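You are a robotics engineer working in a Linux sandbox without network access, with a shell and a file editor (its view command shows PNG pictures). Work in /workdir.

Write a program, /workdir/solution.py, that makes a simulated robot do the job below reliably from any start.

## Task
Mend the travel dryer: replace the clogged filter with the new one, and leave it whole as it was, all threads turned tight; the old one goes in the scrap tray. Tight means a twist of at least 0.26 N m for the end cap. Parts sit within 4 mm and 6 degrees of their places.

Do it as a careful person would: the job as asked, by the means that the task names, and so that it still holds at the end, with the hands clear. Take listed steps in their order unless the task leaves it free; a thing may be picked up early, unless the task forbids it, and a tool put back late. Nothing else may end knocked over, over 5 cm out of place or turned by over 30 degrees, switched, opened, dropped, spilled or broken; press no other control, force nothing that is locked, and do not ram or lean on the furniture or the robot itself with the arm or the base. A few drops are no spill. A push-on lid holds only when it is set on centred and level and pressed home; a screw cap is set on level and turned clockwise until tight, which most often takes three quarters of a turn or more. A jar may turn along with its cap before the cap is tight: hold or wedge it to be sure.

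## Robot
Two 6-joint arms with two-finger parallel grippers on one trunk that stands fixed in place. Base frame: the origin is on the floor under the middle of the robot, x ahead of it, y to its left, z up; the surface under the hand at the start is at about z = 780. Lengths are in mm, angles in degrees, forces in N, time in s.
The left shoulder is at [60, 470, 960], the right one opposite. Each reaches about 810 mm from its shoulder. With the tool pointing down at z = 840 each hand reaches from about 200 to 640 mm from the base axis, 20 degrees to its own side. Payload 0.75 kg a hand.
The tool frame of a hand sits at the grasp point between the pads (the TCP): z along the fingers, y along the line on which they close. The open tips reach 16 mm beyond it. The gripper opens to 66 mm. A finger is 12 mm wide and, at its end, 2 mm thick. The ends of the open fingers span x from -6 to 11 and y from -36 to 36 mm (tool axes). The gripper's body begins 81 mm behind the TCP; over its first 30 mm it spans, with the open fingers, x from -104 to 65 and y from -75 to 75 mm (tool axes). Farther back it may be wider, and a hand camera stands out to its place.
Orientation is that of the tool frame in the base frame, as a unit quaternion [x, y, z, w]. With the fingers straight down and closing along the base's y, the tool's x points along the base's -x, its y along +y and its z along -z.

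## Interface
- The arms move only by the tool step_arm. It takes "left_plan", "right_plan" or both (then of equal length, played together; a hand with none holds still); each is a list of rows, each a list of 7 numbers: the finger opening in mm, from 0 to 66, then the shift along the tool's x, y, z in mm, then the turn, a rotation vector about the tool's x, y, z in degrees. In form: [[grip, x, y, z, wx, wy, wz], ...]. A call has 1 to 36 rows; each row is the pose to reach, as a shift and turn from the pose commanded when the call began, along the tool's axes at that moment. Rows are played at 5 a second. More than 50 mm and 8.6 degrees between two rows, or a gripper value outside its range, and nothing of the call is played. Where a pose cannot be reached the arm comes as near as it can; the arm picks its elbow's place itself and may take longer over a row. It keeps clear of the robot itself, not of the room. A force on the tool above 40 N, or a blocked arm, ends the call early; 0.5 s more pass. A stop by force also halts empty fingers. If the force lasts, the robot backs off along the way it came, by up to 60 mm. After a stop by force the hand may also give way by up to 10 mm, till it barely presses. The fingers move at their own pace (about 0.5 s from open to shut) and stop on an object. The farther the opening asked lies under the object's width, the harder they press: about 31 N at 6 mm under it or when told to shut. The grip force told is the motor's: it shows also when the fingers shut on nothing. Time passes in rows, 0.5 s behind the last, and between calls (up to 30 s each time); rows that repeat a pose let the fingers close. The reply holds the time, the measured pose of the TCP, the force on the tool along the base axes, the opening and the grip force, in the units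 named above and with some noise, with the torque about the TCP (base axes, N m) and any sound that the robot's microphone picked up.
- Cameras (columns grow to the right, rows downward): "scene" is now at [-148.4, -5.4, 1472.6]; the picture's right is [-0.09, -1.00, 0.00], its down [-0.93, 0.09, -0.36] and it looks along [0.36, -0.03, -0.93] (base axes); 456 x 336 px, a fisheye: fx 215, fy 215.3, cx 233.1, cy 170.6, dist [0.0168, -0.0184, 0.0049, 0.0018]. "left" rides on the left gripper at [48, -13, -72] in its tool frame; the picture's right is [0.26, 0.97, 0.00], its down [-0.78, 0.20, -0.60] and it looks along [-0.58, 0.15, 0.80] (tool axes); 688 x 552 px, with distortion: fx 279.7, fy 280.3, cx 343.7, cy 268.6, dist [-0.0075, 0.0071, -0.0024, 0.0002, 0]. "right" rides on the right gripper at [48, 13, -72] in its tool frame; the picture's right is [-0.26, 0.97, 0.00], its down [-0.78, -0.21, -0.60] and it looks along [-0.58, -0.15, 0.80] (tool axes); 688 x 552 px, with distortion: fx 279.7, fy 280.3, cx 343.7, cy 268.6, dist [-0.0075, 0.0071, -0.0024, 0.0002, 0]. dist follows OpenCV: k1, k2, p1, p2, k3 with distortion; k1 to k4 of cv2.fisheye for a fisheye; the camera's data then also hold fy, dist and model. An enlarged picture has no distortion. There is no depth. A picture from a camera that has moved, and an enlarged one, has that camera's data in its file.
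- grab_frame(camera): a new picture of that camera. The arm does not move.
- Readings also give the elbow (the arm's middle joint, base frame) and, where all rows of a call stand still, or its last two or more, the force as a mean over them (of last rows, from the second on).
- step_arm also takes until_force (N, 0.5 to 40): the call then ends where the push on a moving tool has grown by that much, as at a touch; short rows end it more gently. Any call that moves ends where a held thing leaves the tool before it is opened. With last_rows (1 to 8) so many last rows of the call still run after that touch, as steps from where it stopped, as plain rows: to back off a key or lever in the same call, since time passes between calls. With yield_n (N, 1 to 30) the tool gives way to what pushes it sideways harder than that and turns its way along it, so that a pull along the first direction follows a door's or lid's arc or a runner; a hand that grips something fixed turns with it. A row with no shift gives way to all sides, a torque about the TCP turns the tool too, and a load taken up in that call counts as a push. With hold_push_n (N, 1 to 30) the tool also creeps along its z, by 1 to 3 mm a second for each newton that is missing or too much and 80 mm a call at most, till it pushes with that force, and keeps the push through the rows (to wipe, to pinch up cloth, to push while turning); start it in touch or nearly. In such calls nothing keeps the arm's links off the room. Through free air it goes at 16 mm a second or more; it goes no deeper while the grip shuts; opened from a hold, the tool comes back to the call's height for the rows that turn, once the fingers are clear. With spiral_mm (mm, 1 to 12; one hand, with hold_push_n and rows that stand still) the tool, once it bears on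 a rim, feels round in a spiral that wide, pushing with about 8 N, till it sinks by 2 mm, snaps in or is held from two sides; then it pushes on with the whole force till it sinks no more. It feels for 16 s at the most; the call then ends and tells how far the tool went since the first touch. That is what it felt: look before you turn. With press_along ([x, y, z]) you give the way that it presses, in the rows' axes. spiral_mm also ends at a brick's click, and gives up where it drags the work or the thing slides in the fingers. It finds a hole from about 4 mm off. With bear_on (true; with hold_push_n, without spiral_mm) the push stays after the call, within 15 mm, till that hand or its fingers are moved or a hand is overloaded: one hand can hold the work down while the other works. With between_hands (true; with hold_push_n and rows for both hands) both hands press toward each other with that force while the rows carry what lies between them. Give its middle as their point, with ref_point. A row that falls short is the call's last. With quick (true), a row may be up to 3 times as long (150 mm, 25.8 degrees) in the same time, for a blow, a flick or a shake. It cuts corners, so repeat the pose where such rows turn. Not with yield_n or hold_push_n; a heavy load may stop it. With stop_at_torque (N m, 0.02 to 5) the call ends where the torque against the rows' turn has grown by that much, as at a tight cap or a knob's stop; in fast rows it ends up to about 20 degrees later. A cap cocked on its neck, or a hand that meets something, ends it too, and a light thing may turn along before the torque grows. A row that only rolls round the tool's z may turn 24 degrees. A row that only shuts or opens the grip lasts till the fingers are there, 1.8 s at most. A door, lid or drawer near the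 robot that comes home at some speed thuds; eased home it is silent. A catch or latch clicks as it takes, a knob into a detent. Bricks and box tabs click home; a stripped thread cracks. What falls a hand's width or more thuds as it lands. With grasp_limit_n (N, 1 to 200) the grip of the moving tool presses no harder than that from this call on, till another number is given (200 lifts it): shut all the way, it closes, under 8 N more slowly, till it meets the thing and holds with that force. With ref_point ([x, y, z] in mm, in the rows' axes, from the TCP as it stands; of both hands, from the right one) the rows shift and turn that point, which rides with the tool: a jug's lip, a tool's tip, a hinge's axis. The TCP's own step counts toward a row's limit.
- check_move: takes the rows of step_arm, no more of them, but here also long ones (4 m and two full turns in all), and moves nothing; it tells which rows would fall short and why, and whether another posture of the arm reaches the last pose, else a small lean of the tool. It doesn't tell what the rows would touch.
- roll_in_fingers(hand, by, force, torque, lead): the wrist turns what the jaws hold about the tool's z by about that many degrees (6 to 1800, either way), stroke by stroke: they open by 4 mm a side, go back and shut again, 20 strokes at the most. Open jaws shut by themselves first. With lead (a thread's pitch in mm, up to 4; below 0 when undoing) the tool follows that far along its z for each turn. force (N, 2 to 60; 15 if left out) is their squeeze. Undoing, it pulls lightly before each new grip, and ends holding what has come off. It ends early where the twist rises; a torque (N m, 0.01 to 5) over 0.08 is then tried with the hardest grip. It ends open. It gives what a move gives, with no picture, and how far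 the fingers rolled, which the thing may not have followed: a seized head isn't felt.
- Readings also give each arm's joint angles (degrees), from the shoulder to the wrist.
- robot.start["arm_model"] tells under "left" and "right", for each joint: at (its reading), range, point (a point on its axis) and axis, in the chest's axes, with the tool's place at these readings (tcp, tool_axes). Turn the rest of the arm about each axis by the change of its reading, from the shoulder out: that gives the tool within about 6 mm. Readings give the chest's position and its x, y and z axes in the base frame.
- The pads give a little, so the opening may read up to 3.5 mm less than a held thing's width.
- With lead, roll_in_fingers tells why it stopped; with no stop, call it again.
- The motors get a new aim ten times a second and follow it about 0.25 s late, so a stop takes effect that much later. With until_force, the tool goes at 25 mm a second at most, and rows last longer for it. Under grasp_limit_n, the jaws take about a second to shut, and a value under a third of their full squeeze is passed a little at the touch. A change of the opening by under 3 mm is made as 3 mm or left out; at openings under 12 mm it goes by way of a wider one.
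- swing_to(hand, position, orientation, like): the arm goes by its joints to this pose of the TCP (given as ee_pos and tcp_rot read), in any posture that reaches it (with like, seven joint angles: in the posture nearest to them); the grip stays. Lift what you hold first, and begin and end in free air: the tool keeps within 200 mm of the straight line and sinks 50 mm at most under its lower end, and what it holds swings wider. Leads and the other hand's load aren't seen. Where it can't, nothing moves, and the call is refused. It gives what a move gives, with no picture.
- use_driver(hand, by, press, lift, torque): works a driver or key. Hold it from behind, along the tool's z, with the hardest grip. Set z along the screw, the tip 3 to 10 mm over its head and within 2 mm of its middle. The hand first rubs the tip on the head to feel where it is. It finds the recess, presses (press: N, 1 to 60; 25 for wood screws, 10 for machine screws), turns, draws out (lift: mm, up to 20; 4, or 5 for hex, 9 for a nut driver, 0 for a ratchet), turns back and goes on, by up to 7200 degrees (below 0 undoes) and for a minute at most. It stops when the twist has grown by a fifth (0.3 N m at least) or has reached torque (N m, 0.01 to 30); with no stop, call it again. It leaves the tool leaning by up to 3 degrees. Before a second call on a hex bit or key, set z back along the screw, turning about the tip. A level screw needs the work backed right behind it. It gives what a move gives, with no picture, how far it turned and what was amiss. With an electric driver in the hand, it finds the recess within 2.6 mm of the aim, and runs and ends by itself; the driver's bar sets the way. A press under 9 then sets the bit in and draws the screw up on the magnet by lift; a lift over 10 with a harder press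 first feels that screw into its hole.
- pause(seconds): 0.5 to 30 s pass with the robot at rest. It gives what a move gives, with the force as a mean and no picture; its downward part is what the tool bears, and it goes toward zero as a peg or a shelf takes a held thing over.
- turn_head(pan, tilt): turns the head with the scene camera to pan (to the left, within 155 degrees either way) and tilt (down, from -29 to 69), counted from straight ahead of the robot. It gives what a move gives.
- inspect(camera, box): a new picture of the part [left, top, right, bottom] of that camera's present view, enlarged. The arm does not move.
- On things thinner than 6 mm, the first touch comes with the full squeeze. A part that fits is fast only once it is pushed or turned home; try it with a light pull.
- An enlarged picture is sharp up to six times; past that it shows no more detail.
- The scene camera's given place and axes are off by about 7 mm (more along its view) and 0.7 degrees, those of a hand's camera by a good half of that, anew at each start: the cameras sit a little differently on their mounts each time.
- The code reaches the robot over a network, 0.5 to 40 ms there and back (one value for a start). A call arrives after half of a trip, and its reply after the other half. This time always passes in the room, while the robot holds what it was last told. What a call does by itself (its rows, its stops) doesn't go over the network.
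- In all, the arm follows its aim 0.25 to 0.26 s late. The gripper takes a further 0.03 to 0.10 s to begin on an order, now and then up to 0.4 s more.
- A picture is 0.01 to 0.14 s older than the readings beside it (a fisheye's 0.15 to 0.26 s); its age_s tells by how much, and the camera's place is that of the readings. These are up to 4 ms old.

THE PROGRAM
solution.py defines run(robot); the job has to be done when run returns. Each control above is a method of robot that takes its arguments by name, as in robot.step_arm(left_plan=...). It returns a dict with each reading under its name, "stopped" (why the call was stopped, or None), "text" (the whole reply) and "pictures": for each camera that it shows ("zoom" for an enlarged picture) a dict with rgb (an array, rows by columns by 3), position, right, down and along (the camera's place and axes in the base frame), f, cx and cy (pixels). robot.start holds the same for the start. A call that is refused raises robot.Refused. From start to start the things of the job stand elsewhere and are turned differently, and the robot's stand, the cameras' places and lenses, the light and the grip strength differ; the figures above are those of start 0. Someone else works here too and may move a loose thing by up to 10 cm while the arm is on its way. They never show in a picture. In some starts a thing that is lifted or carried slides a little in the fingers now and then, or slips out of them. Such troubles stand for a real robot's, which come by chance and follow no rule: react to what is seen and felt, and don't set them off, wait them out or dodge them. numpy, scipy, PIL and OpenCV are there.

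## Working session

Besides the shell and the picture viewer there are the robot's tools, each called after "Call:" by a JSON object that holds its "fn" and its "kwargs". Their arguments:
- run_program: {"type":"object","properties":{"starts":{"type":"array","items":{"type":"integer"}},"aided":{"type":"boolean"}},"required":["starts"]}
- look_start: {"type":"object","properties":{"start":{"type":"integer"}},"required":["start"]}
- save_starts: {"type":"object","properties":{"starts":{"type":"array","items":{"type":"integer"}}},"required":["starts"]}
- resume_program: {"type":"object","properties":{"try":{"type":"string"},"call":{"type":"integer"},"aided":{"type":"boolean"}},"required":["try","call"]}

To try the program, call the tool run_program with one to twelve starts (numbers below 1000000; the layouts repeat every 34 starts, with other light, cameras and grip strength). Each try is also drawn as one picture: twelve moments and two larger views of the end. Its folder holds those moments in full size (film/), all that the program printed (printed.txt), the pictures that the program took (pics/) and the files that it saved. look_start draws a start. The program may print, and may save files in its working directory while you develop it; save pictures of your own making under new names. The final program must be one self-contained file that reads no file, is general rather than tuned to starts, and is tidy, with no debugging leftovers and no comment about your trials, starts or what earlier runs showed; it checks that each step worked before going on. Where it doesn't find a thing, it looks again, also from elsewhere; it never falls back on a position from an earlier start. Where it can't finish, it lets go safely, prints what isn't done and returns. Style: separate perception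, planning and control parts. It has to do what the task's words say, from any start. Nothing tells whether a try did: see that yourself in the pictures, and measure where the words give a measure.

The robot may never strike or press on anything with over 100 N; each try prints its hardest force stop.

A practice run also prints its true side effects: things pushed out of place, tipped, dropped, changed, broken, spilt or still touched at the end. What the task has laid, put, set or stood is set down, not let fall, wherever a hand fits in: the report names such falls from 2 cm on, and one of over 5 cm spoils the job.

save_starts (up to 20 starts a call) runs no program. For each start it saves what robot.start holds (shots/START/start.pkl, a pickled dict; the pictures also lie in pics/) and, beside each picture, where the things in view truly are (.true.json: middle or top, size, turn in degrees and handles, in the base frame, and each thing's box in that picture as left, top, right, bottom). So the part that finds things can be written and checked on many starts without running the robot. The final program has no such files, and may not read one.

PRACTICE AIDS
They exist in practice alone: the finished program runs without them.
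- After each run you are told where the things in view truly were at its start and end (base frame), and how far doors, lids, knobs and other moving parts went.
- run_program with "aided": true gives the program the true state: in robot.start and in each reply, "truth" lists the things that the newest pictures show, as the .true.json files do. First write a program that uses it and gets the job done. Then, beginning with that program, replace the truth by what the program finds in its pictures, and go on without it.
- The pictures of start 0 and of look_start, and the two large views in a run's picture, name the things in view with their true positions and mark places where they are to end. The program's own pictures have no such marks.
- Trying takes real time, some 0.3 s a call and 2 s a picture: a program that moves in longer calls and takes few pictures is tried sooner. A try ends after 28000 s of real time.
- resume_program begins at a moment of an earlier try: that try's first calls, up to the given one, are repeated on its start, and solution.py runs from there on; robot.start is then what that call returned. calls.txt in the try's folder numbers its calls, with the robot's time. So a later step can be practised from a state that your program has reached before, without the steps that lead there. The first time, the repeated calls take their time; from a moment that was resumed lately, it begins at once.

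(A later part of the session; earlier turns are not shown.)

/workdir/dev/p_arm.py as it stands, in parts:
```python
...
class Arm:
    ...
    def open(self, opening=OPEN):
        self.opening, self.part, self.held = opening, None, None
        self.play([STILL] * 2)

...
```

```bash
cd /workdir; python3 dev/sum.py '060_*' | grep -v "isn't found" | cut -c1-260; grep -B8 -A62 'left the tool' runs/060_start300/dev.txt | cut -c1-200 | head -100
```

```text
060_start300 l0/155 on: Mz F9@ 39 q: sear0.00 size0.69 on0.66 drye0.61 cap0.71 held0.63 part0.67 off? T tt 0
      116 ! heard: thud stopped in row 4 (left hand): the held thing left the tool
      116 RAISED hover Trouble('the left arm was stopped: stopped in row 4 (left hand): the held thing left the tool') cap[310,420,788]/-37/0 cov[513,229,792]/-154/180 old[292,115,931]/-87/0 new[292,281,799]/-83/0 dry[294,54,872]/-88/0
060_start301 l0/155 l0/155 on: (1.2,-0.2) (0.4,-0.6) (0.1,29.7) Mz 0.59 F8@ 56 q: sear0.77 size0.59 on0.63 drye0.58 cap0.66 held0.64 part0.70 off? T tt 1
       79 ! stopped in row 4 (left hand): the held thing left the tool
       79 RAISED set_down Trouble("the end cap doesn't come to stand") cap[312,424,788]/-6/0 cov[312,137,932]/-48/0 new[328,283,799]/-70/0 dry[352,92,872]/-49/0
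060_start302 l0/155 l0/155 on: (0.2,-0.) (1.5,-0.4) (0.1,29.6) Mz 0.47 F12@ 53 q: sear0.82 size0.64 on0.61 drye0.49 cap0.66 held0.67 part0.65 off? T tt 1
060_start303 l12/60 l12/60 on: (0.4,0.4) (2.4,-0.4) (0.1,29.4) Mz 0.58 F12@320 q: sear0.84 size0.55 on0.59 drye0.49 cap0.60 held0.62 part0.63 off? T tt 1
060_start304 l0/155 l0/155 on: (0.8,-0.1) (1.,-0.5) (0.6,30.4) Mz 0.52 F8@345 q: sear0.82 size0.59 on0.63 drye0.43 cap0.63 held0.58 part0.67 off? T tt 1
060_start305 l0/155 l16/60 on: (1.3,-0.2) (1.,-0.7) (0.2,29.5) Mz 0.46 F12@305 q: sear0.69 size0.56 on0.64 drye0.60 cap0.71 held0.54 part0.64 off? T tt 1
       81 ! stopped in row 5 (left hand): the held thing left the tool
       81 RAISED set_down Trouble('the left arm was stopped: stopped in row 5 (left hand): the held thing left the tool') cap[275,417,788]/-7/0 cov[349,98,932]/-43/0 new[284,274,799]/-96/0 dry[393,58,872]/-43/0
      402 ! left hand out of reach, approached as far as the arm can: row 1 (row 1: the arm can't take that pose from this posture; shor
060_start306 r0/155 r0/155 on: (0.9,0.1) (0.8,-0.5) (0.3,30.7) Mz 0.44 F10@315 q: sear0.82 size0.59 on0.64 drye0.39 cap0.70 held0.57 part0.66 off? T tt 1
060_start307 l12/60 l12/60 on: (0.7,0.1) (1.3,-0.5) (0.1,29.6) Mz 0.52 F9@ 52 q: sear0.84 size0.52 on0.60 drye0.48 cap0.60 held0.62 part0.64 off? T tt 1
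060_start310 l12/60 l12/60 on: (0.5,-0.1) (0.9,-0.5) (0.2,30.1) Mz 0.52 F11@101 q: sear0.78 size0.56 on0.62 drye0.56 cap0.65 held0.58 part0.69 off? T tt 1
060_start311 l0/155 l0/155 on: (0.7,-0.1) (1.4,-0.7) (0.2,29.5) Mz 0.4 F7@  3 q: sear0.80 size0.63 on0.65 drye0.42 cap0.68 held0.65 part0.69 off? T tt 1
060_start312 l0/155 l0/155 on: (0.5,-0.1) (1.3,-0.5) (0.2,29.6) Mz 0.52 F8@337 q: sear0.78 size0.54 on0.65 drye0.44 cap0.70 held0.63 part0.65 off? T tt 1
060_start313 l0/155 l0/155 on: (0.1,-0.2) (1.,-0.6) (0.2,29.6) Mz 0.52 F9@ 44 q: sear0.86 size0.65 on0.63 drye0.44 cap0.67 held0.69 part0.72 off? T tt 1
102  grip 15.0 l t164 [289.6 121.2 944.6] F [-1.1, 1.3, 2.4] M [-0.07, 0.11, 0.01] w 52.6 12.6 sw0 cap[310,420,788]/-37/0 cov[2
102  > lift left
112   creep True err [-0.4  0.3  1.2] 0.2 l t174 [289.2 121.5 984.2] F [0.7, -0.6, -2.4] M [-0.09, -0.04, -0.02] w 52.6 13.5 sw0
114   #21 see_held q0.85 [291.7 118.  996.3] d [ 0.7 -0.2 -0. ] tilt [-0.5 -0.5] tool [ 4.2  0.5 23.1] [-0.2 19.3]
114  < lift  cap[310,420,788]/-37/0 cov[293,115,1007]/-87/1 old[292,115,931]/-87/0 new[292,281,799]/-83/0 dry[294,54,872]/-88/0
114 < take left 
114 > park left
114  > hover left [422.4 278.8 780. ]
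116   ! heard: thud stopped in row 4 (left hand): the held thing left the tool; the commanded pose is now the measured one
116   RAISED hover Trouble('the left arm was stopped: stopped in row 4 (left hand): the held thing left the tool; the commanded pose is now the measured one') cap[310,420,788]/-37/0 cov[513,229,792]/-
117 > survey
125 < survey  cap[310,420,788]/-37/0 cov[513,229,792]/-154/180 old[292,115,931]/-87/0 new[292,281,799]/-83/0 dry[294,54,872]/-88/0
125 > search mesh cover
125  > search_table mesh cover [419.9 280.  926.2]
128   #26 search_table q0.56 [516.3 235.6 780.7] d [15.   7.4 -3.3] tilt [ 0.3 -1.3] tool [ 30.7  11.5 108.4] [-0.6 19.6]
133   #27 search_table q0.04 [395.7 148.1 794.6] d [-4.2 -0.4 10.6] tilt [0.  0.6] tool [53.5 -5.8 81.6] [ 0.7 39.2]
136   spin 106.5 l t211 [ 408.5  148.9 1033. ] F [6.4, -2.7, 0.9] M [0.03, -0.02, -0.01] w 66.0 0.1 sw4 
151   #30 search_table q0.00 [730.9 555.8 784.2] d [0.  2.2 0.2] tilt [-0. -0.] tool [46.4  2.6 93.2] [-0.2 28.1]
168   #33 search_table q0.09 [471.2 277.4 799.1] d [ 5.9 -7.7 15.1] tilt [1.9 1. ] tool [31.2 -5.4 90. ] [-0.9 22.6]
173   #34 search_table q0.10 [664.1 290.2 795.5] d [ 11.  -33.9  11.5] tilt [ 1.  -0.9] tool [31.3  5.5 96.6] [ 2. 42.]
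176   spin 75.9 l t286 [ 652.1  331.2 1019.9] F [5.2, -0.6, -0.4] M [0.0, 0.01, 0.03] w 66.0 0.1 sw-16 
179   #35 search_table q0.00 [760.4 545.2 784.2] d [0.5 1.2 0.2] tilt [-0. -0.] tool [60.1 -2.2 86.4] [ 0.4 37.9]
197   #38 search_table q0.70 [302.7 283.6 769.6] d [  2.9  33.  -14.4] tilt [ 0.3 -0.1] tool [ 42.   25.4 111.9] [-0.1 15.4]
201   #39 search_table q0.26 [513.8 191.7 781.2] d [ 4.7  0.1 -2.8] tilt [ 0.4 -0.4] tool [69.1  4.8 88.2] [-0.8 40.2]
241   #47 search_table q0.55 [617.8 546.4 793.4] d [20.5 15.5  9.4] tilt [0.4 1.1] tool [ 14.9  12.5 100.7] [-0.2 21.9]
253  < search_table False 
253  RAISED search Trouble("the mesh cover isn't found") cap[310,420,788]/-37/0 cov[513,229,792]/-154/180 old[292,115,931]/-87/0 new[292,281,799]/-83/0 dry[294,54,872]/-88/0
253 > survey
261 < survey  cap[310,420,788]/-37/0 cov[513,229,792]/-154/180 old[292,115,931]/-87/0 new[292,281,799]/-83/0 dry[294,54,872]/-88/0
261 > search mesh cover
261  > search_table mesh cover [419.9 280.  926.2]
264   #54 search_table q0.57 [516.1 235.8 780.8] d [14.   7.4 -3.2] tilt [ 0.3 -1.2] tool [ 31.1  11.5 108.9] [-0.5 19.7]
269   #55 search_table q0.08 [385.7 139.9 795.5] d [-0.8 -6.5 11.5] tilt [ 0.5 -0.1] tool [51.9  2.7 78.7] [ 1.  39.5]
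272   spin 121.1 l t457 [ 394.5  145.5 1028.9] F [5.1, -3.5, 0.0] M [0.03, 0.03, -0.06] w 66.0 0.1 sw7 
287   #58 search_table q0.24 [512.8 191.8 781.9] d [ 4.5  2.2 -2.1] tilt [0.2 0.2] tool [66.9  7.5 87.1] [-0.5 40.9]
304   #61 search_table q0.00 [760.2 545.5 784. ] d [-0.   1.2  0. ] tilt [-0.1 -0. ] tool [60.2 -1.1 84.9] [ 0.3 38. ]
321   #64 search_table q0.71 [302.3 283.5 768.7] d [  2.5  32.4 -15.3] tilt [ 0.3 -0.1] tool [ 43.9  23.6 115.9] [ 0.2 15.3]
326   #65 search_table q0.00 [734.8 560.2 784. ] d [ 2.5 -7.3 -0. ] tilt [0.1 0. ] tool [ 51.5 -10.2  90.7] [-0.1 31.1]
346   #69 search_table q0.58 [654.1 396.8 810. ] d [-10.2  12.3  26. ] tilt [ 0.5 -0.3] tool [45.6  7.2 73.4] [-0.4 20.9]
363   #72 search_table q0.04 [447.3 268.2 796.2] d [ 3.5 -0.9 12.2] tilt [-0.2 -0.4] tool [34.1 -0.4 91.4] [ 0.4 20.2]
382  < search_table False 
382  RAISED search Trouble("the mesh cover isn't found") cap[310,420,788]/-37/0 cov[513,229,792]/-154/180 old[292,115,931]/-87/0 new[292,281,799]/-83/0 dry[294,54,872]/-88/0
382 > survey
390 < survey  cap[310,420,788]/-37/0 cov[513,229,792]/-154/180 old[292,115,931]/-87/0 new[292,281,799]/-83/0 dry[294,54,872]/-88/0
390 > search mesh cover
390  > search_table mesh cover [419.9 280.  926.2]
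393   #81 search_table q0.56 [515.8 235.9 780.7] d [13.8  7.4 -3.3] tilt [ 0.3 -1.1] tool [ 28.9  10.6 109.8] [-0.4 19.4]
398   #82 search_table q0.05 [396.2 149.1 795.3] d [-3.7  0.7 11.3] tilt [-0.1  0.7] tool [53.2 -5.5 78.4] [ 0.4 39. ]
401   spin 106.1 l t688 [ 407.7  149.3 1031. ] F [4.1, -2.4, 1.2] M [0.06, 0.04, -0.02] w 66.0 0.0 sw4 
416   #85 search_table q0.80 [291.6 284.8 788.4] d [-8.3 37.   4.4] tilt [ 0.  -1.4] tool [47.5 20.8 92. ] [-0.7 14.1]
432   #88 search_table q0.00 [761.7 543.  784.4] d [2.2 1.2 0.4] tilt [-0. -0.] tool [61.7 -0.7 84.5] [ 0.1 38.3]
449   #91 search_table q0.24 [510.7 190.4 781.5] d [ 2.  -1.3 -2.5] tilt [0.8 0.7] tool [70.2  2.9 84.4] [-0.9 41.6]
454   #92 search_table q0.00 [730.5 563.3 784.3] d [1.5 1.3 0.3] tilt [-0. -0.] tool [45.9 -0.3 91.7] [ 0.1 28.2]
484   #97 search_table q0.12 [482.3 405.5 784.8] d [7.8 0.1 0.8] tilt [-2.8  0. ] tool [ 34.9   1.2 104.5] [ 2.7 20.5]
498   #99 search_table q0.01 [441.9 275.  784. ] d [-1.1  1.7 -0. ] tilt [-0.1  0. ] tool [ 41.9   0.5 102. ] [ 0.1 20.8]
517  < search_table False 
517  RAISED search Trouble("the mesh cover isn't found") cap[310,420,788]/-37/0 cov[513,229,792]/-154/180 old[292,115,931]/-87/0 new[292,281,799]/-83/0 dry[294,54,872]/-88/0
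517 > survey
526 < survey  cap[310,420,788]/-37/0 cov[513,229,792]/-154/180 old[292,115,931]/-87/0 new[292,281,799]/-83/0 dry[294,54,872]/-88/0
526 > search mesh cover
526  > search_table mesh cover [419.9 280.  926.2]
529   #108 search_table q0.56 [516.2 236.  781.1] d [14.7  7.9 -2.9] tilt [ 0.4 -1.2] tool [ 30.8  14.6 106.7] [-1.1 20.1]
534   #109 search_table q0.06 [393.6 147.4 800.6] d [-6.2 -1.1 16.6] tilt [-0.2  0.8] tool [48.4 -7.2 77.5] [ 1.1 38.9]
537   spin 106.0 l t930 [ 408.   148.7 1036. ] F [3.4, -1.6, 0.0] M [0.0, 0.01, -0.04] w 66.0 0.0 sw3 
552   #112 search_table q0.22 [515.1 192.3 780.2] d [ 6.5  2.9 -3.8] tilt [0.5 1.2] tool [66.2  7.3 89.1] [-0.7 41.7]
557   #113 search_table q0.69 [302.5 284.  768.4] d [  2.7  35.7 -15.6] tilt [ 0.3 -0.2] tool [ 47.8  28.1 118.4] [-0.4 15.9]
561   #114 search_table q0.00 [735.1 556.3 783.9] d [-0.5  0.1 -0.1] tilt [-0. -0.] tool [54.1 -0.7 92.4] [ 0.2 30.8]
579   #117 search_table q0.01 [646.8 469.1 784.6] d [0.7 2.9 0.6] tilt [ 0. -0.] tool [ 36.6   2.2 100.4] [-0.1 20.4]
601   #121 search_table q0.00 [738.4 465.5 784.4] d [2.3 1.1 0.4] tilt [-0.  0.] tool [46.6 -0.9 96.3] [-0.1 28.2]
608   #122 search_table q0.19 [ 349.6 -187.4  780.9] d [-7.2  5.3 -3.1] tilt [ 1.6 -1.2] tool [ 29.9  10.1 112.5] [-0.5 14.1]
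632   #126 search_table q0.08 [476.5 393.1 787.2] d [  1.4 -11.6   3.2] tilt [-2.4  1.7] tool [ 34.2 -13.  101.6] [ 2.8 21.8]
646   #128 search_table q0.09 [454.7 261.  798.3] d [ 7.6 -6.3 14.3] tilt [0.3 0.6] tool [28.9 -1.6 93.9] [-0.  21.8]
```

View /workdir/runs/060_start300/film.png

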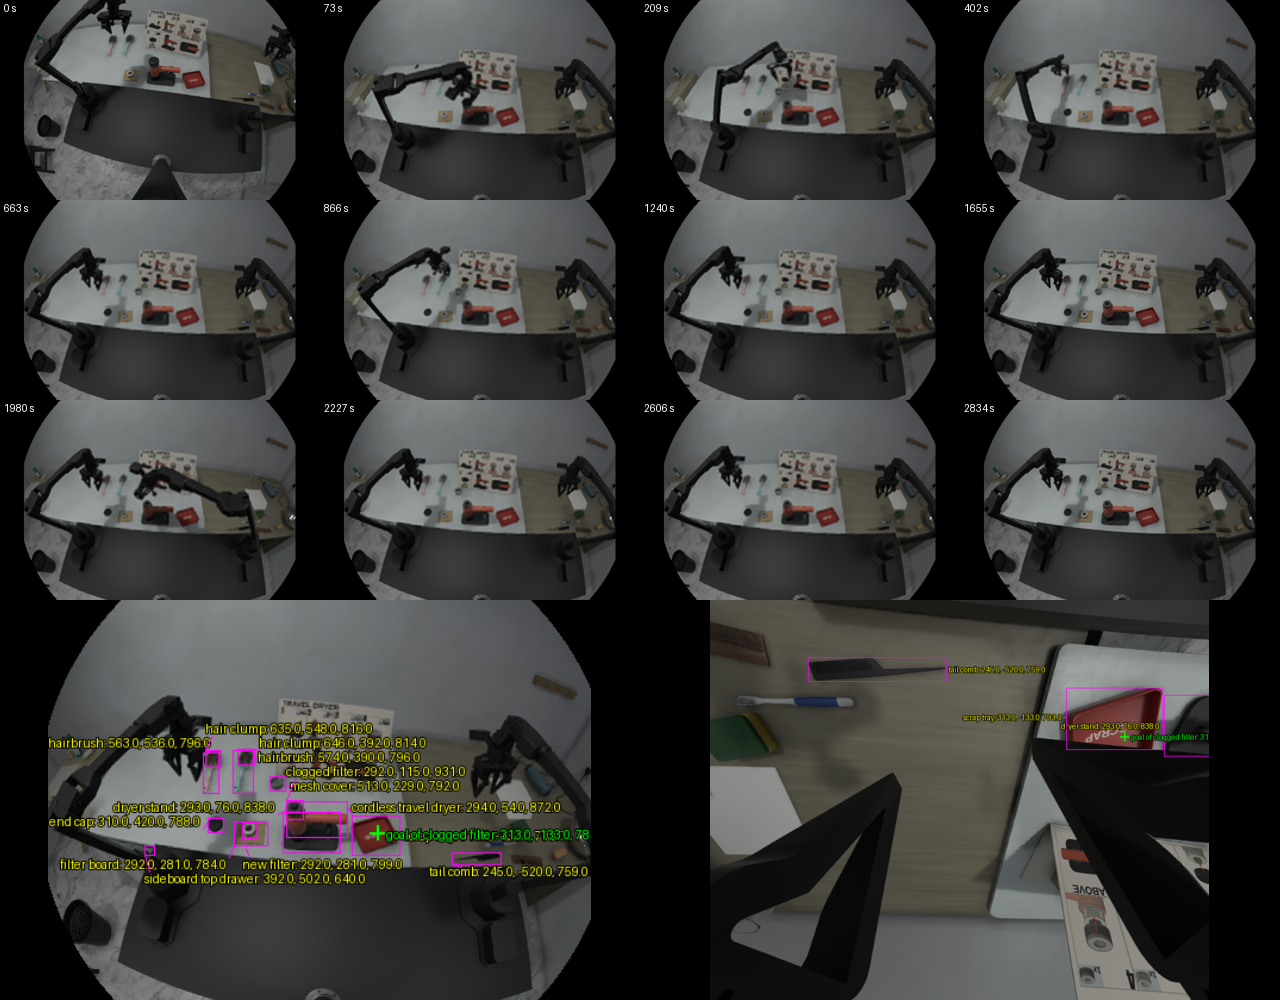

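```bash
cd /workdir; python3 - <<'EOF'
import glob,re
n=0
for d in sorted(glob.glob('runs/0[2-6]*/dev.txt')):
    L=open(d).read().split('\n')
    if any('< tighten True' in l for l in L): n+=1
    for i,l in enumerate(L):
        if 'left the tool' in l and '!' in l[:14]:
            r=[x for x in L[i:i+4] if 'RAISED' in x]
            s=[x for x in L[i:i+12] if '> search_table' in x]
            print(d.split('/')[1],l[:60].strip(),'|',re.sub(r'Trouble\(.*\)','',r[0])[:120] if r else '-', s[0][19:] if s else '')
print(n)
EOF
```

```text
026_start5 74    ! heard: thud stopped in row 6 (left hand): the held |  74    RAISED set_down  cap[331,444,788]/-32/0 cov[372,173,932]/-77/0 new[379,320,799]/-104/0 dry[387,114,872]/-77/0 
026_start7 88    ! stopped in row 5 (left hand): the held thing left t |  88    RAISED set_down  cap[324,409,788]/-97/0 cov[396,108,932]/-73/0 new[353,279,799]/-103/0 dry[415,51,872]/-73/0 
027_start15 173   ! heard: thud stopped in row 6 (left hand): the held t | 173   RAISED bring  cap[310,400,788]/-42/0 cov[263,6,792]/-74/0 old[323,-112,795]/-85/0 new[302,289,799]/-90/0 dry[373,8 
028_start17 235     ! stopped in row 3 (left hand): the held thing left | 235     RAISED lift  cap[281,349,788]/-63/0 cov[384,393,792]/-53/0 old[297,-193,795]/-112/0 new[319,61,931]/-78/0 dry[31 
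028_start17 319   ! heard: thud stopped in row 7 (left hand): the held t | 319   RAISED bring  cap[274,350,788]/-57/0 cov[319,60,932]/-98/0 old[297,-193,795]/-112/0 new[319,61,931]/-78/0 dry[313, 
028_start23 285   ! heard: thud stopped in row 7 (left hand): the held t | 285   RAISED bring  cap[287,312,788]/-101/0 cov[354,31,932]/-111/0 old[291,-250,795]/-129/0 new[353,31,931]/-104/0 dry[3 
028_start23 320   ! heard: thud stopped in row 8 (left hand): the held t | 320   RAISED bring  cap[308,306,788]/-94/0 cov[354,31,932]/-111/0 old[291,-250,795]/-129/0 new[353,31,931]/-104/0 dry[32 
032_start25 66    ! stopped in row 5 (right hand): the held thing left |  66    RAISED set_down  cap[450,-293,788]/-103/0 cov[344,-8,932]/-87/0 new[327,139,799]/-94/0 dry[347,-68,872]/-87/0  end cap [ 456.5 -298.4  821.4]
036_start11 356     ! stopped in row 3 (left hand): the held thing left | 356     RAISED lift  cap[482,-280,788]/-130/0 cov[496,-183,792]/-121/0 old[315,-300,795]/-122/0 new[364,-17,942]/-51/90   new filter [662.  253.1 830.3]
041_start194 171    ! stopped in row 2 (right hand): the held thing left | - 
058_start251 155    ! stopped in row 1 (right hand): the held thing left | - 
060_start300 116   ! heard: thud stopped in row 4 (left hand): the held t | 116   RAISED hover  cap[310,420,788]/-37/0 cov[513,229,792]/-154/180 old[292,115,931]/-87/0 new[292,281,799]/-83/0 dry[2  mesh cover [419.9 280.  926.2]
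060_start301 79     ! stopped in row 4 (left hand): the held thing left |  79    RAISED set_down  cap[312,424,788]/-6/0 cov[312,137,932]/-48/0 new[328,283,799]/-70/0 dry[352,92,872]/-49/0  end cap [303.5 410.1 811.9]
060_start305 81    ! stopped in row 5 (left hand): the held thing left t |  81    RAISED set_down  cap[275,417,788]/-7/0 cov[349,98,932]/-43/0 new[284,274,799]/-96/0 dry[393,58,872]/-43/0  end cap [305.2 407.3 815.3]
86
```

```bash
cd /workdir; cat dev/ov.py | head -30; python3 dev/ov.py 060_start300 0.9 2 26 27; cat dev/p_round.py
```

```text
"""ov.py RUNDIR scale cols idx... : overlays of logged fits -> /tmp/v.png"""
exec(open('/workdir/dev/tl.py').read())
def undump(d): return Placed(Shape(d['rims'],d['walls'],d['solids']),d['origin'],d['axis'],d['q'])
def logview(e):
    return View(e['pic'],*e['view']) if 'view' in e else View(e['pic'])
def blockers(f): return [undump(b) if isinstance(b,dict) else Fingers(*b) for b in f['blockers']]
def draw(e,s,txt=''):
    v=logview(e);im=overlay(v,[],s=s,txt=txt+' '+' '.join('%s %.2f'%(f['who'][4:],f['fit']['q']) for f in e['fits']))
    for f in e['fits']:
        v.blockers=blockers(f);P,u,n,c=undump(f['fit']).edges(v)
        if not len(P): continue
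        o,ct=find_edges(v,u,n,c,2)
        for x,oo,cc in zip(u,o,ct): cv2.circle(im,tuple(np.round(((x+.5)*s-.5)*16).astype(int)),12,(0,255,0) if abs(oo)<1 and cc>.04 else (255,0,255),-1,cv2.LINE_AA,4)
    return im
def load(r): return pickle.load(open(glob.glob(f'/workdir/runs/{r}/log.pkl')[0],'rb'))
if __name__=='__main__' and len(sys.argv)>3:
    ims=[];L=load(sys.argv[1])
    for a in sys.argv[4:]:
        if ':' in a: r,a=a.split(':');L=load(r)
        ims.append(draw(L[int(a)],float(sys.argv[2]),a))
    mont(ims,int(sys.argv[3]))


# ======================================================================================================================
# Perception: fitting round things
# ======================================================================================================================

class Shape:
    """A body of revolution about z.

    rims: circles (radius, z, cue); walls: conical outlines (r0, z0, r1, z1, cue);
    solids: tubes (bore radius, r0, z0, r1, z1) that hide what lies behind them.
    """

    def __init__(self, rims=(), walls=(), solids=()):
        self.rims, self.walls, self.solids = list(rims), list(walls), list(solids)

    def raised(self, dz):
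        return Shape([(r, z + dz, cue) for r, z, cue in self.rims],
                     [(r0, z0 + dz, r1, z1 + dz, cue) for r0, z0, r1, z1, cue in self.walls],
                     [(bore, r0, z0 + dz, r1, z1 + dz) for bore, r0, z0, r1, z1 in self.solids])

    def __add__(self, other):
        return Shape(self.rims + other.rims, self.walls + other.walls, self.solids + other.solids)

    def hides(self, points, eye):
        """Which lines of sight from the eye to the points (own frame) cross a solid."""
        sight = eye - points
        rise = np.where(np.abs(sight[:, 2]) < 1e-6, 1e-6, sight[:, 2])
        nearest = -np.sum(points[:, :2] * sight[:, :2], axis=1) / np.maximum(np.sum(sight[:, :2] ** 2, axis=1), 1e-9)
        hidden = np.zeros(len(points), bool)
        for bore, r0, z0, r1, z1 in self.solids:
            ends = np.clip([(z0 + 0.05 - points[:, 2]) / rise, (z1 - 0.05 - points[:, 2]) / rise], 0, 1)
            first, last = ends.min(axis=0), ends.max(axis=0)
            probes = points + np.array([first, last, np.clip(nearest, first, last)])[..., None] * sight
            radii = np.hypot(probes[..., 0], probes[..., 1])
            inside = radii < np.interp(probes[..., 2], [z0, z1], [r0, r1]) - 0.05
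            hidden |= (last > first) & inside.any(axis=0) & (radii.max(axis=0) > bore + 0.05)
        return hidden

    def outline(self, eye):
        """Edge points seen from the eye (own frame), with tangents, outward directions and cues."""
        bearing, distance = np.arctan2(eye[1], eye[0]), max(np.hypot(eye[0], eye[1]), 1e-6)
        pieces = []
        for radius, z, cue in self.rims:
            phi = bearing + np.linspace(0, 2 * np.pi, int(radius * 2.5) + 12, endpoint=False)
            radial = np.column_stack([np.cos(phi), np.sin(phi), 0 * phi])
            pieces.append((radial * radius + UP * z, np.cross(UP, radial), radial, cue))
        for r0, z0, r1, z1, cue in self.walls:
            t = np.tile(np.linspace(0.15, 0.85, int(abs(z1 - z0) / 2.5) + 1), 2)
            radius, z, slope = r0 + t * (r1 - r0), z0 + t * (z1 - z0), (r1 - r0) / (z1 - z0)
            cosine = (radius + slope * (eye[2] - z)) / distance
            phi = bearing + np.arccos(np.clip(cosine, -1, 1)) * np.repeat([-1, 1], len(t) // 2)
            radial = np.column_stack([np.cos(phi), np.sin(phi), 0 * phi])
            keep = np.abs(cosine) < 0.95
            pieces.append(((radial * radius[:, None] + np.outer(z, UP))[keep], (radial * slope + UP)[keep],
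                           radial[keep], cue))
        points, tangents, outwards = (np.vstack([piece[k] for piece in pieces]) for k in range(3))
        cues = np.concatenate([np.full(len(piece[0]), piece[3]) for piece in pieces])
        seen = ~self.hides(points, eye)
        return points[seen], tangents[seen], outwards[seen], cues[seen]


class Placed:
    """A shape at a place: its origin, its axis, and how well a picture bore it out (0 to 1)."""

    def __init__(self, shape, origin, axis, quality=0.0):
        self.shape, self.origin, self.axis = shape, np.array(origin, float), unit(axis)
        self.quality = quality

    def at(self, height):
        return self.origin + height * self.axis

    def moved(self, shift, axes):
        return Placed(self.shape, shift + axes @ self.origin, axes @ self.axis, self.quality)

    def relative_to(self, tcp, axes):
        return self.moved(-axes.T @ tcp, axes.T)

    def hides(self, points, view):
        frame = frame_about(self.axis)
        return self.shape.hides((points - self.origin) @ frame, (view.position - self.origin) @ frame)

    def edges(self, view):
        frame = frame_about(self.axis)
        points, tangents, outwards, cues = self.shape.outline((view.position - self.origin) @ frame)
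        points = points @ frame.T + self.origin
        pixels, normals = view.normals(points, tangents @ frame.T, outwards @ frame.T)
        keep = view.shows(points)
        return points[keep], pixels[keep], normals[keep], cues[keep]


# How far edges are sought in the rounds of a fit, in pixels.
COARSE, FINE = (9, 7, 5, 4, 3, 2, 2), (6, 4, 3, 2, 2)


def best_fit(fits):
    return max(fits, key=lambda fit: fit.quality)


def clarity(contrast):
    return np.clip((contrast - 0.02) / 0.06, 0, 1)


def agreement(offsets, contrast):
    return float(np.mean(clarity(contrast) * np.exp(-0.5 * (offsets / 0.9) ** 2)))


def beyond_chance(view, fit):
    """A fit's quality, less what an outline beside it gets: hair and print have edges everywhere."""
    _, pixels, normals, cues = fit.edges(view)
    if len(pixels) == 0:
        return 0.0
    return fit.quality - np.mean([agreement(*find_edges(view, pixels + aside * normals, normals, cues, 2))
                                  for aside in (-9, -5, 5, 9)])


def refine(view, start, guess, leeway, reaches):
    """Pull a placed shape onto the picture's edges.

    The leeway (sideways and in height in mm, tilt in degrees) is how far it may lie from the guess.
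    """
    fit = Placed(start.shape, start.origin, start.axis)
    stiffness = 30 / np.repeat(leeway, (2, 1, 3)) ** 2
    for reach in reaches:
        points, pixels, normals, cues = fit.edges(view)
        if len(points) < 20:
            return Placed(fit.shape, guess.origin, guess.axis)
        offsets, contrast = find_edges(view, pixels, normals, cues, reach)
        fit.quality = agreement(offsets, contrast)
        pull = np.r_[guess.origin - fit.origin, swing(fit.axis, guess.axis)]
        jacobian = view.jacobian(points, normals, fit.origin)
        step = robust_step(jacobian, offsets, clarity(contrast), reach / 2, stiffness, pull)
        fit.origin, fit.axis = fit.origin + step[:3], turn(step[3:]) @ fit.axis
    shift = fit.origin - guess.origin
    off = np.linalg.norm(shift[:2]), abs(shift[2]), angle_between(fit.axis, guess.axis)
    return fit if np.all(np.subtract(off, leeway) < 1) else Placed(fit.shape, guess.origin, guess.axis)


def likely_places(view, guess, radius, depth, count):
    """The placings within radius (across the picture) and depth (along the sight) whose outline meets most edges."""
    sight = guess.origin - view.position
    distance = np.linalg.norm(sight)
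    shrink = max(1.0, 0.8 * view.focal[0] / distance)
    shifts = np.arange(-int(radius), int(radius) + 1.0)
    grey, red = (cv2.GaussianBlur(cv2.resize(image, None, fx=1 / shrink, fy=1 / shrink, interpolation=cv2.INTER_AREA),
                                  (0, 0), 0.8) for image in (view.grey, view.red))
    slopes = np.pad([cv2.Sobel(image, cv2.CV_32F, *order) / 4 / (grey + 25)
                     for image in (grey, red) for order in ((1, 0), (0, 1))], ((0, 0), (1, 1), (1, 1)))
    found = []
    for further in np.linspace(-depth, depth, 2 * int(depth / distance / 0.045) + 3):
        moved = Placed(guess.shape, guess.origin + sight / distance * further, guess.axis)
        points, pixels, normals, cues = moved.edges(view)
        scales = view.focal[0] / ((points - view.position) @ view.axes[2])
        score = np.zeros((len(shifts), len(shifts)), np.float32)
        for pixel, scale, (nx, ny), cue in zip(pixels, scales, normals, cues):
            columns, rows = ((pixel[:, None] + scale * shifts + 0.5) / shrink + 1).astype(int)
            gx, gy, rx, ry = slopes.take(rows, axis=1, mode="clip").take(columns, axis=2, mode="clip")
            across = edge_response(cue, gx * nx + gy * ny, rx * nx + ry * ny)
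            score += np.clip(across - 0.5 * np.abs(gx * ny - gy * nx), -0.03, 0.12)
        score = cv2.GaussianBlur(score, (0, 0), 0.7) / max(len(pixels), 30)
        peaks = np.argwhere(score == cv2.dilate(score, np.ones((7, 7))))
        for row, column in peaks[np.argsort(-score[tuple(peaks.T)])[:count]]:
            origin = moved.origin + shifts[[column, row]] @ view.axes[:2]
            found.append((score[row, column], Placed(guess.shape, origin, guess.axis)))
    return [placed for _, placed in sorted(found, key=lambda item: -item[0])[:count]]


def locate(view, guess, leeway, count=5):
    """Best fit of a shape within a leeway of a guess."""
    def best_from(starts, reaches):
        return best_fit(refine(view, start, guess, leeway, reaches) for start in starts)

    likely = likely_places(view, guess, leeway[0] + leeway[1] / 2, leeway[1] + leeway[0] / 4, count)
    best = best_from([guess] + likely, COARSE)
    sight = unit(best.origin - view.position)
    up = unit(best.axis - sight * (best.axis @ sight))
    for _ in range(3):
        # Rims that lie close together are easily mistaken for each other, so try the neighbouring places too.
        before = best.quality
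        nudges = [0 * up, 2 * up, -2 * up, 4 * sight + up, 4 * sight - up, -4 * sight + up, -4 * sight - up]
        near = best_from([Placed(best.shape, best.origin + nudge, best.axis) for nudge in nudges], FINE)
        best = best_fit([near, best])
        if best.quality < before + 0.03:
            break
    return best
```

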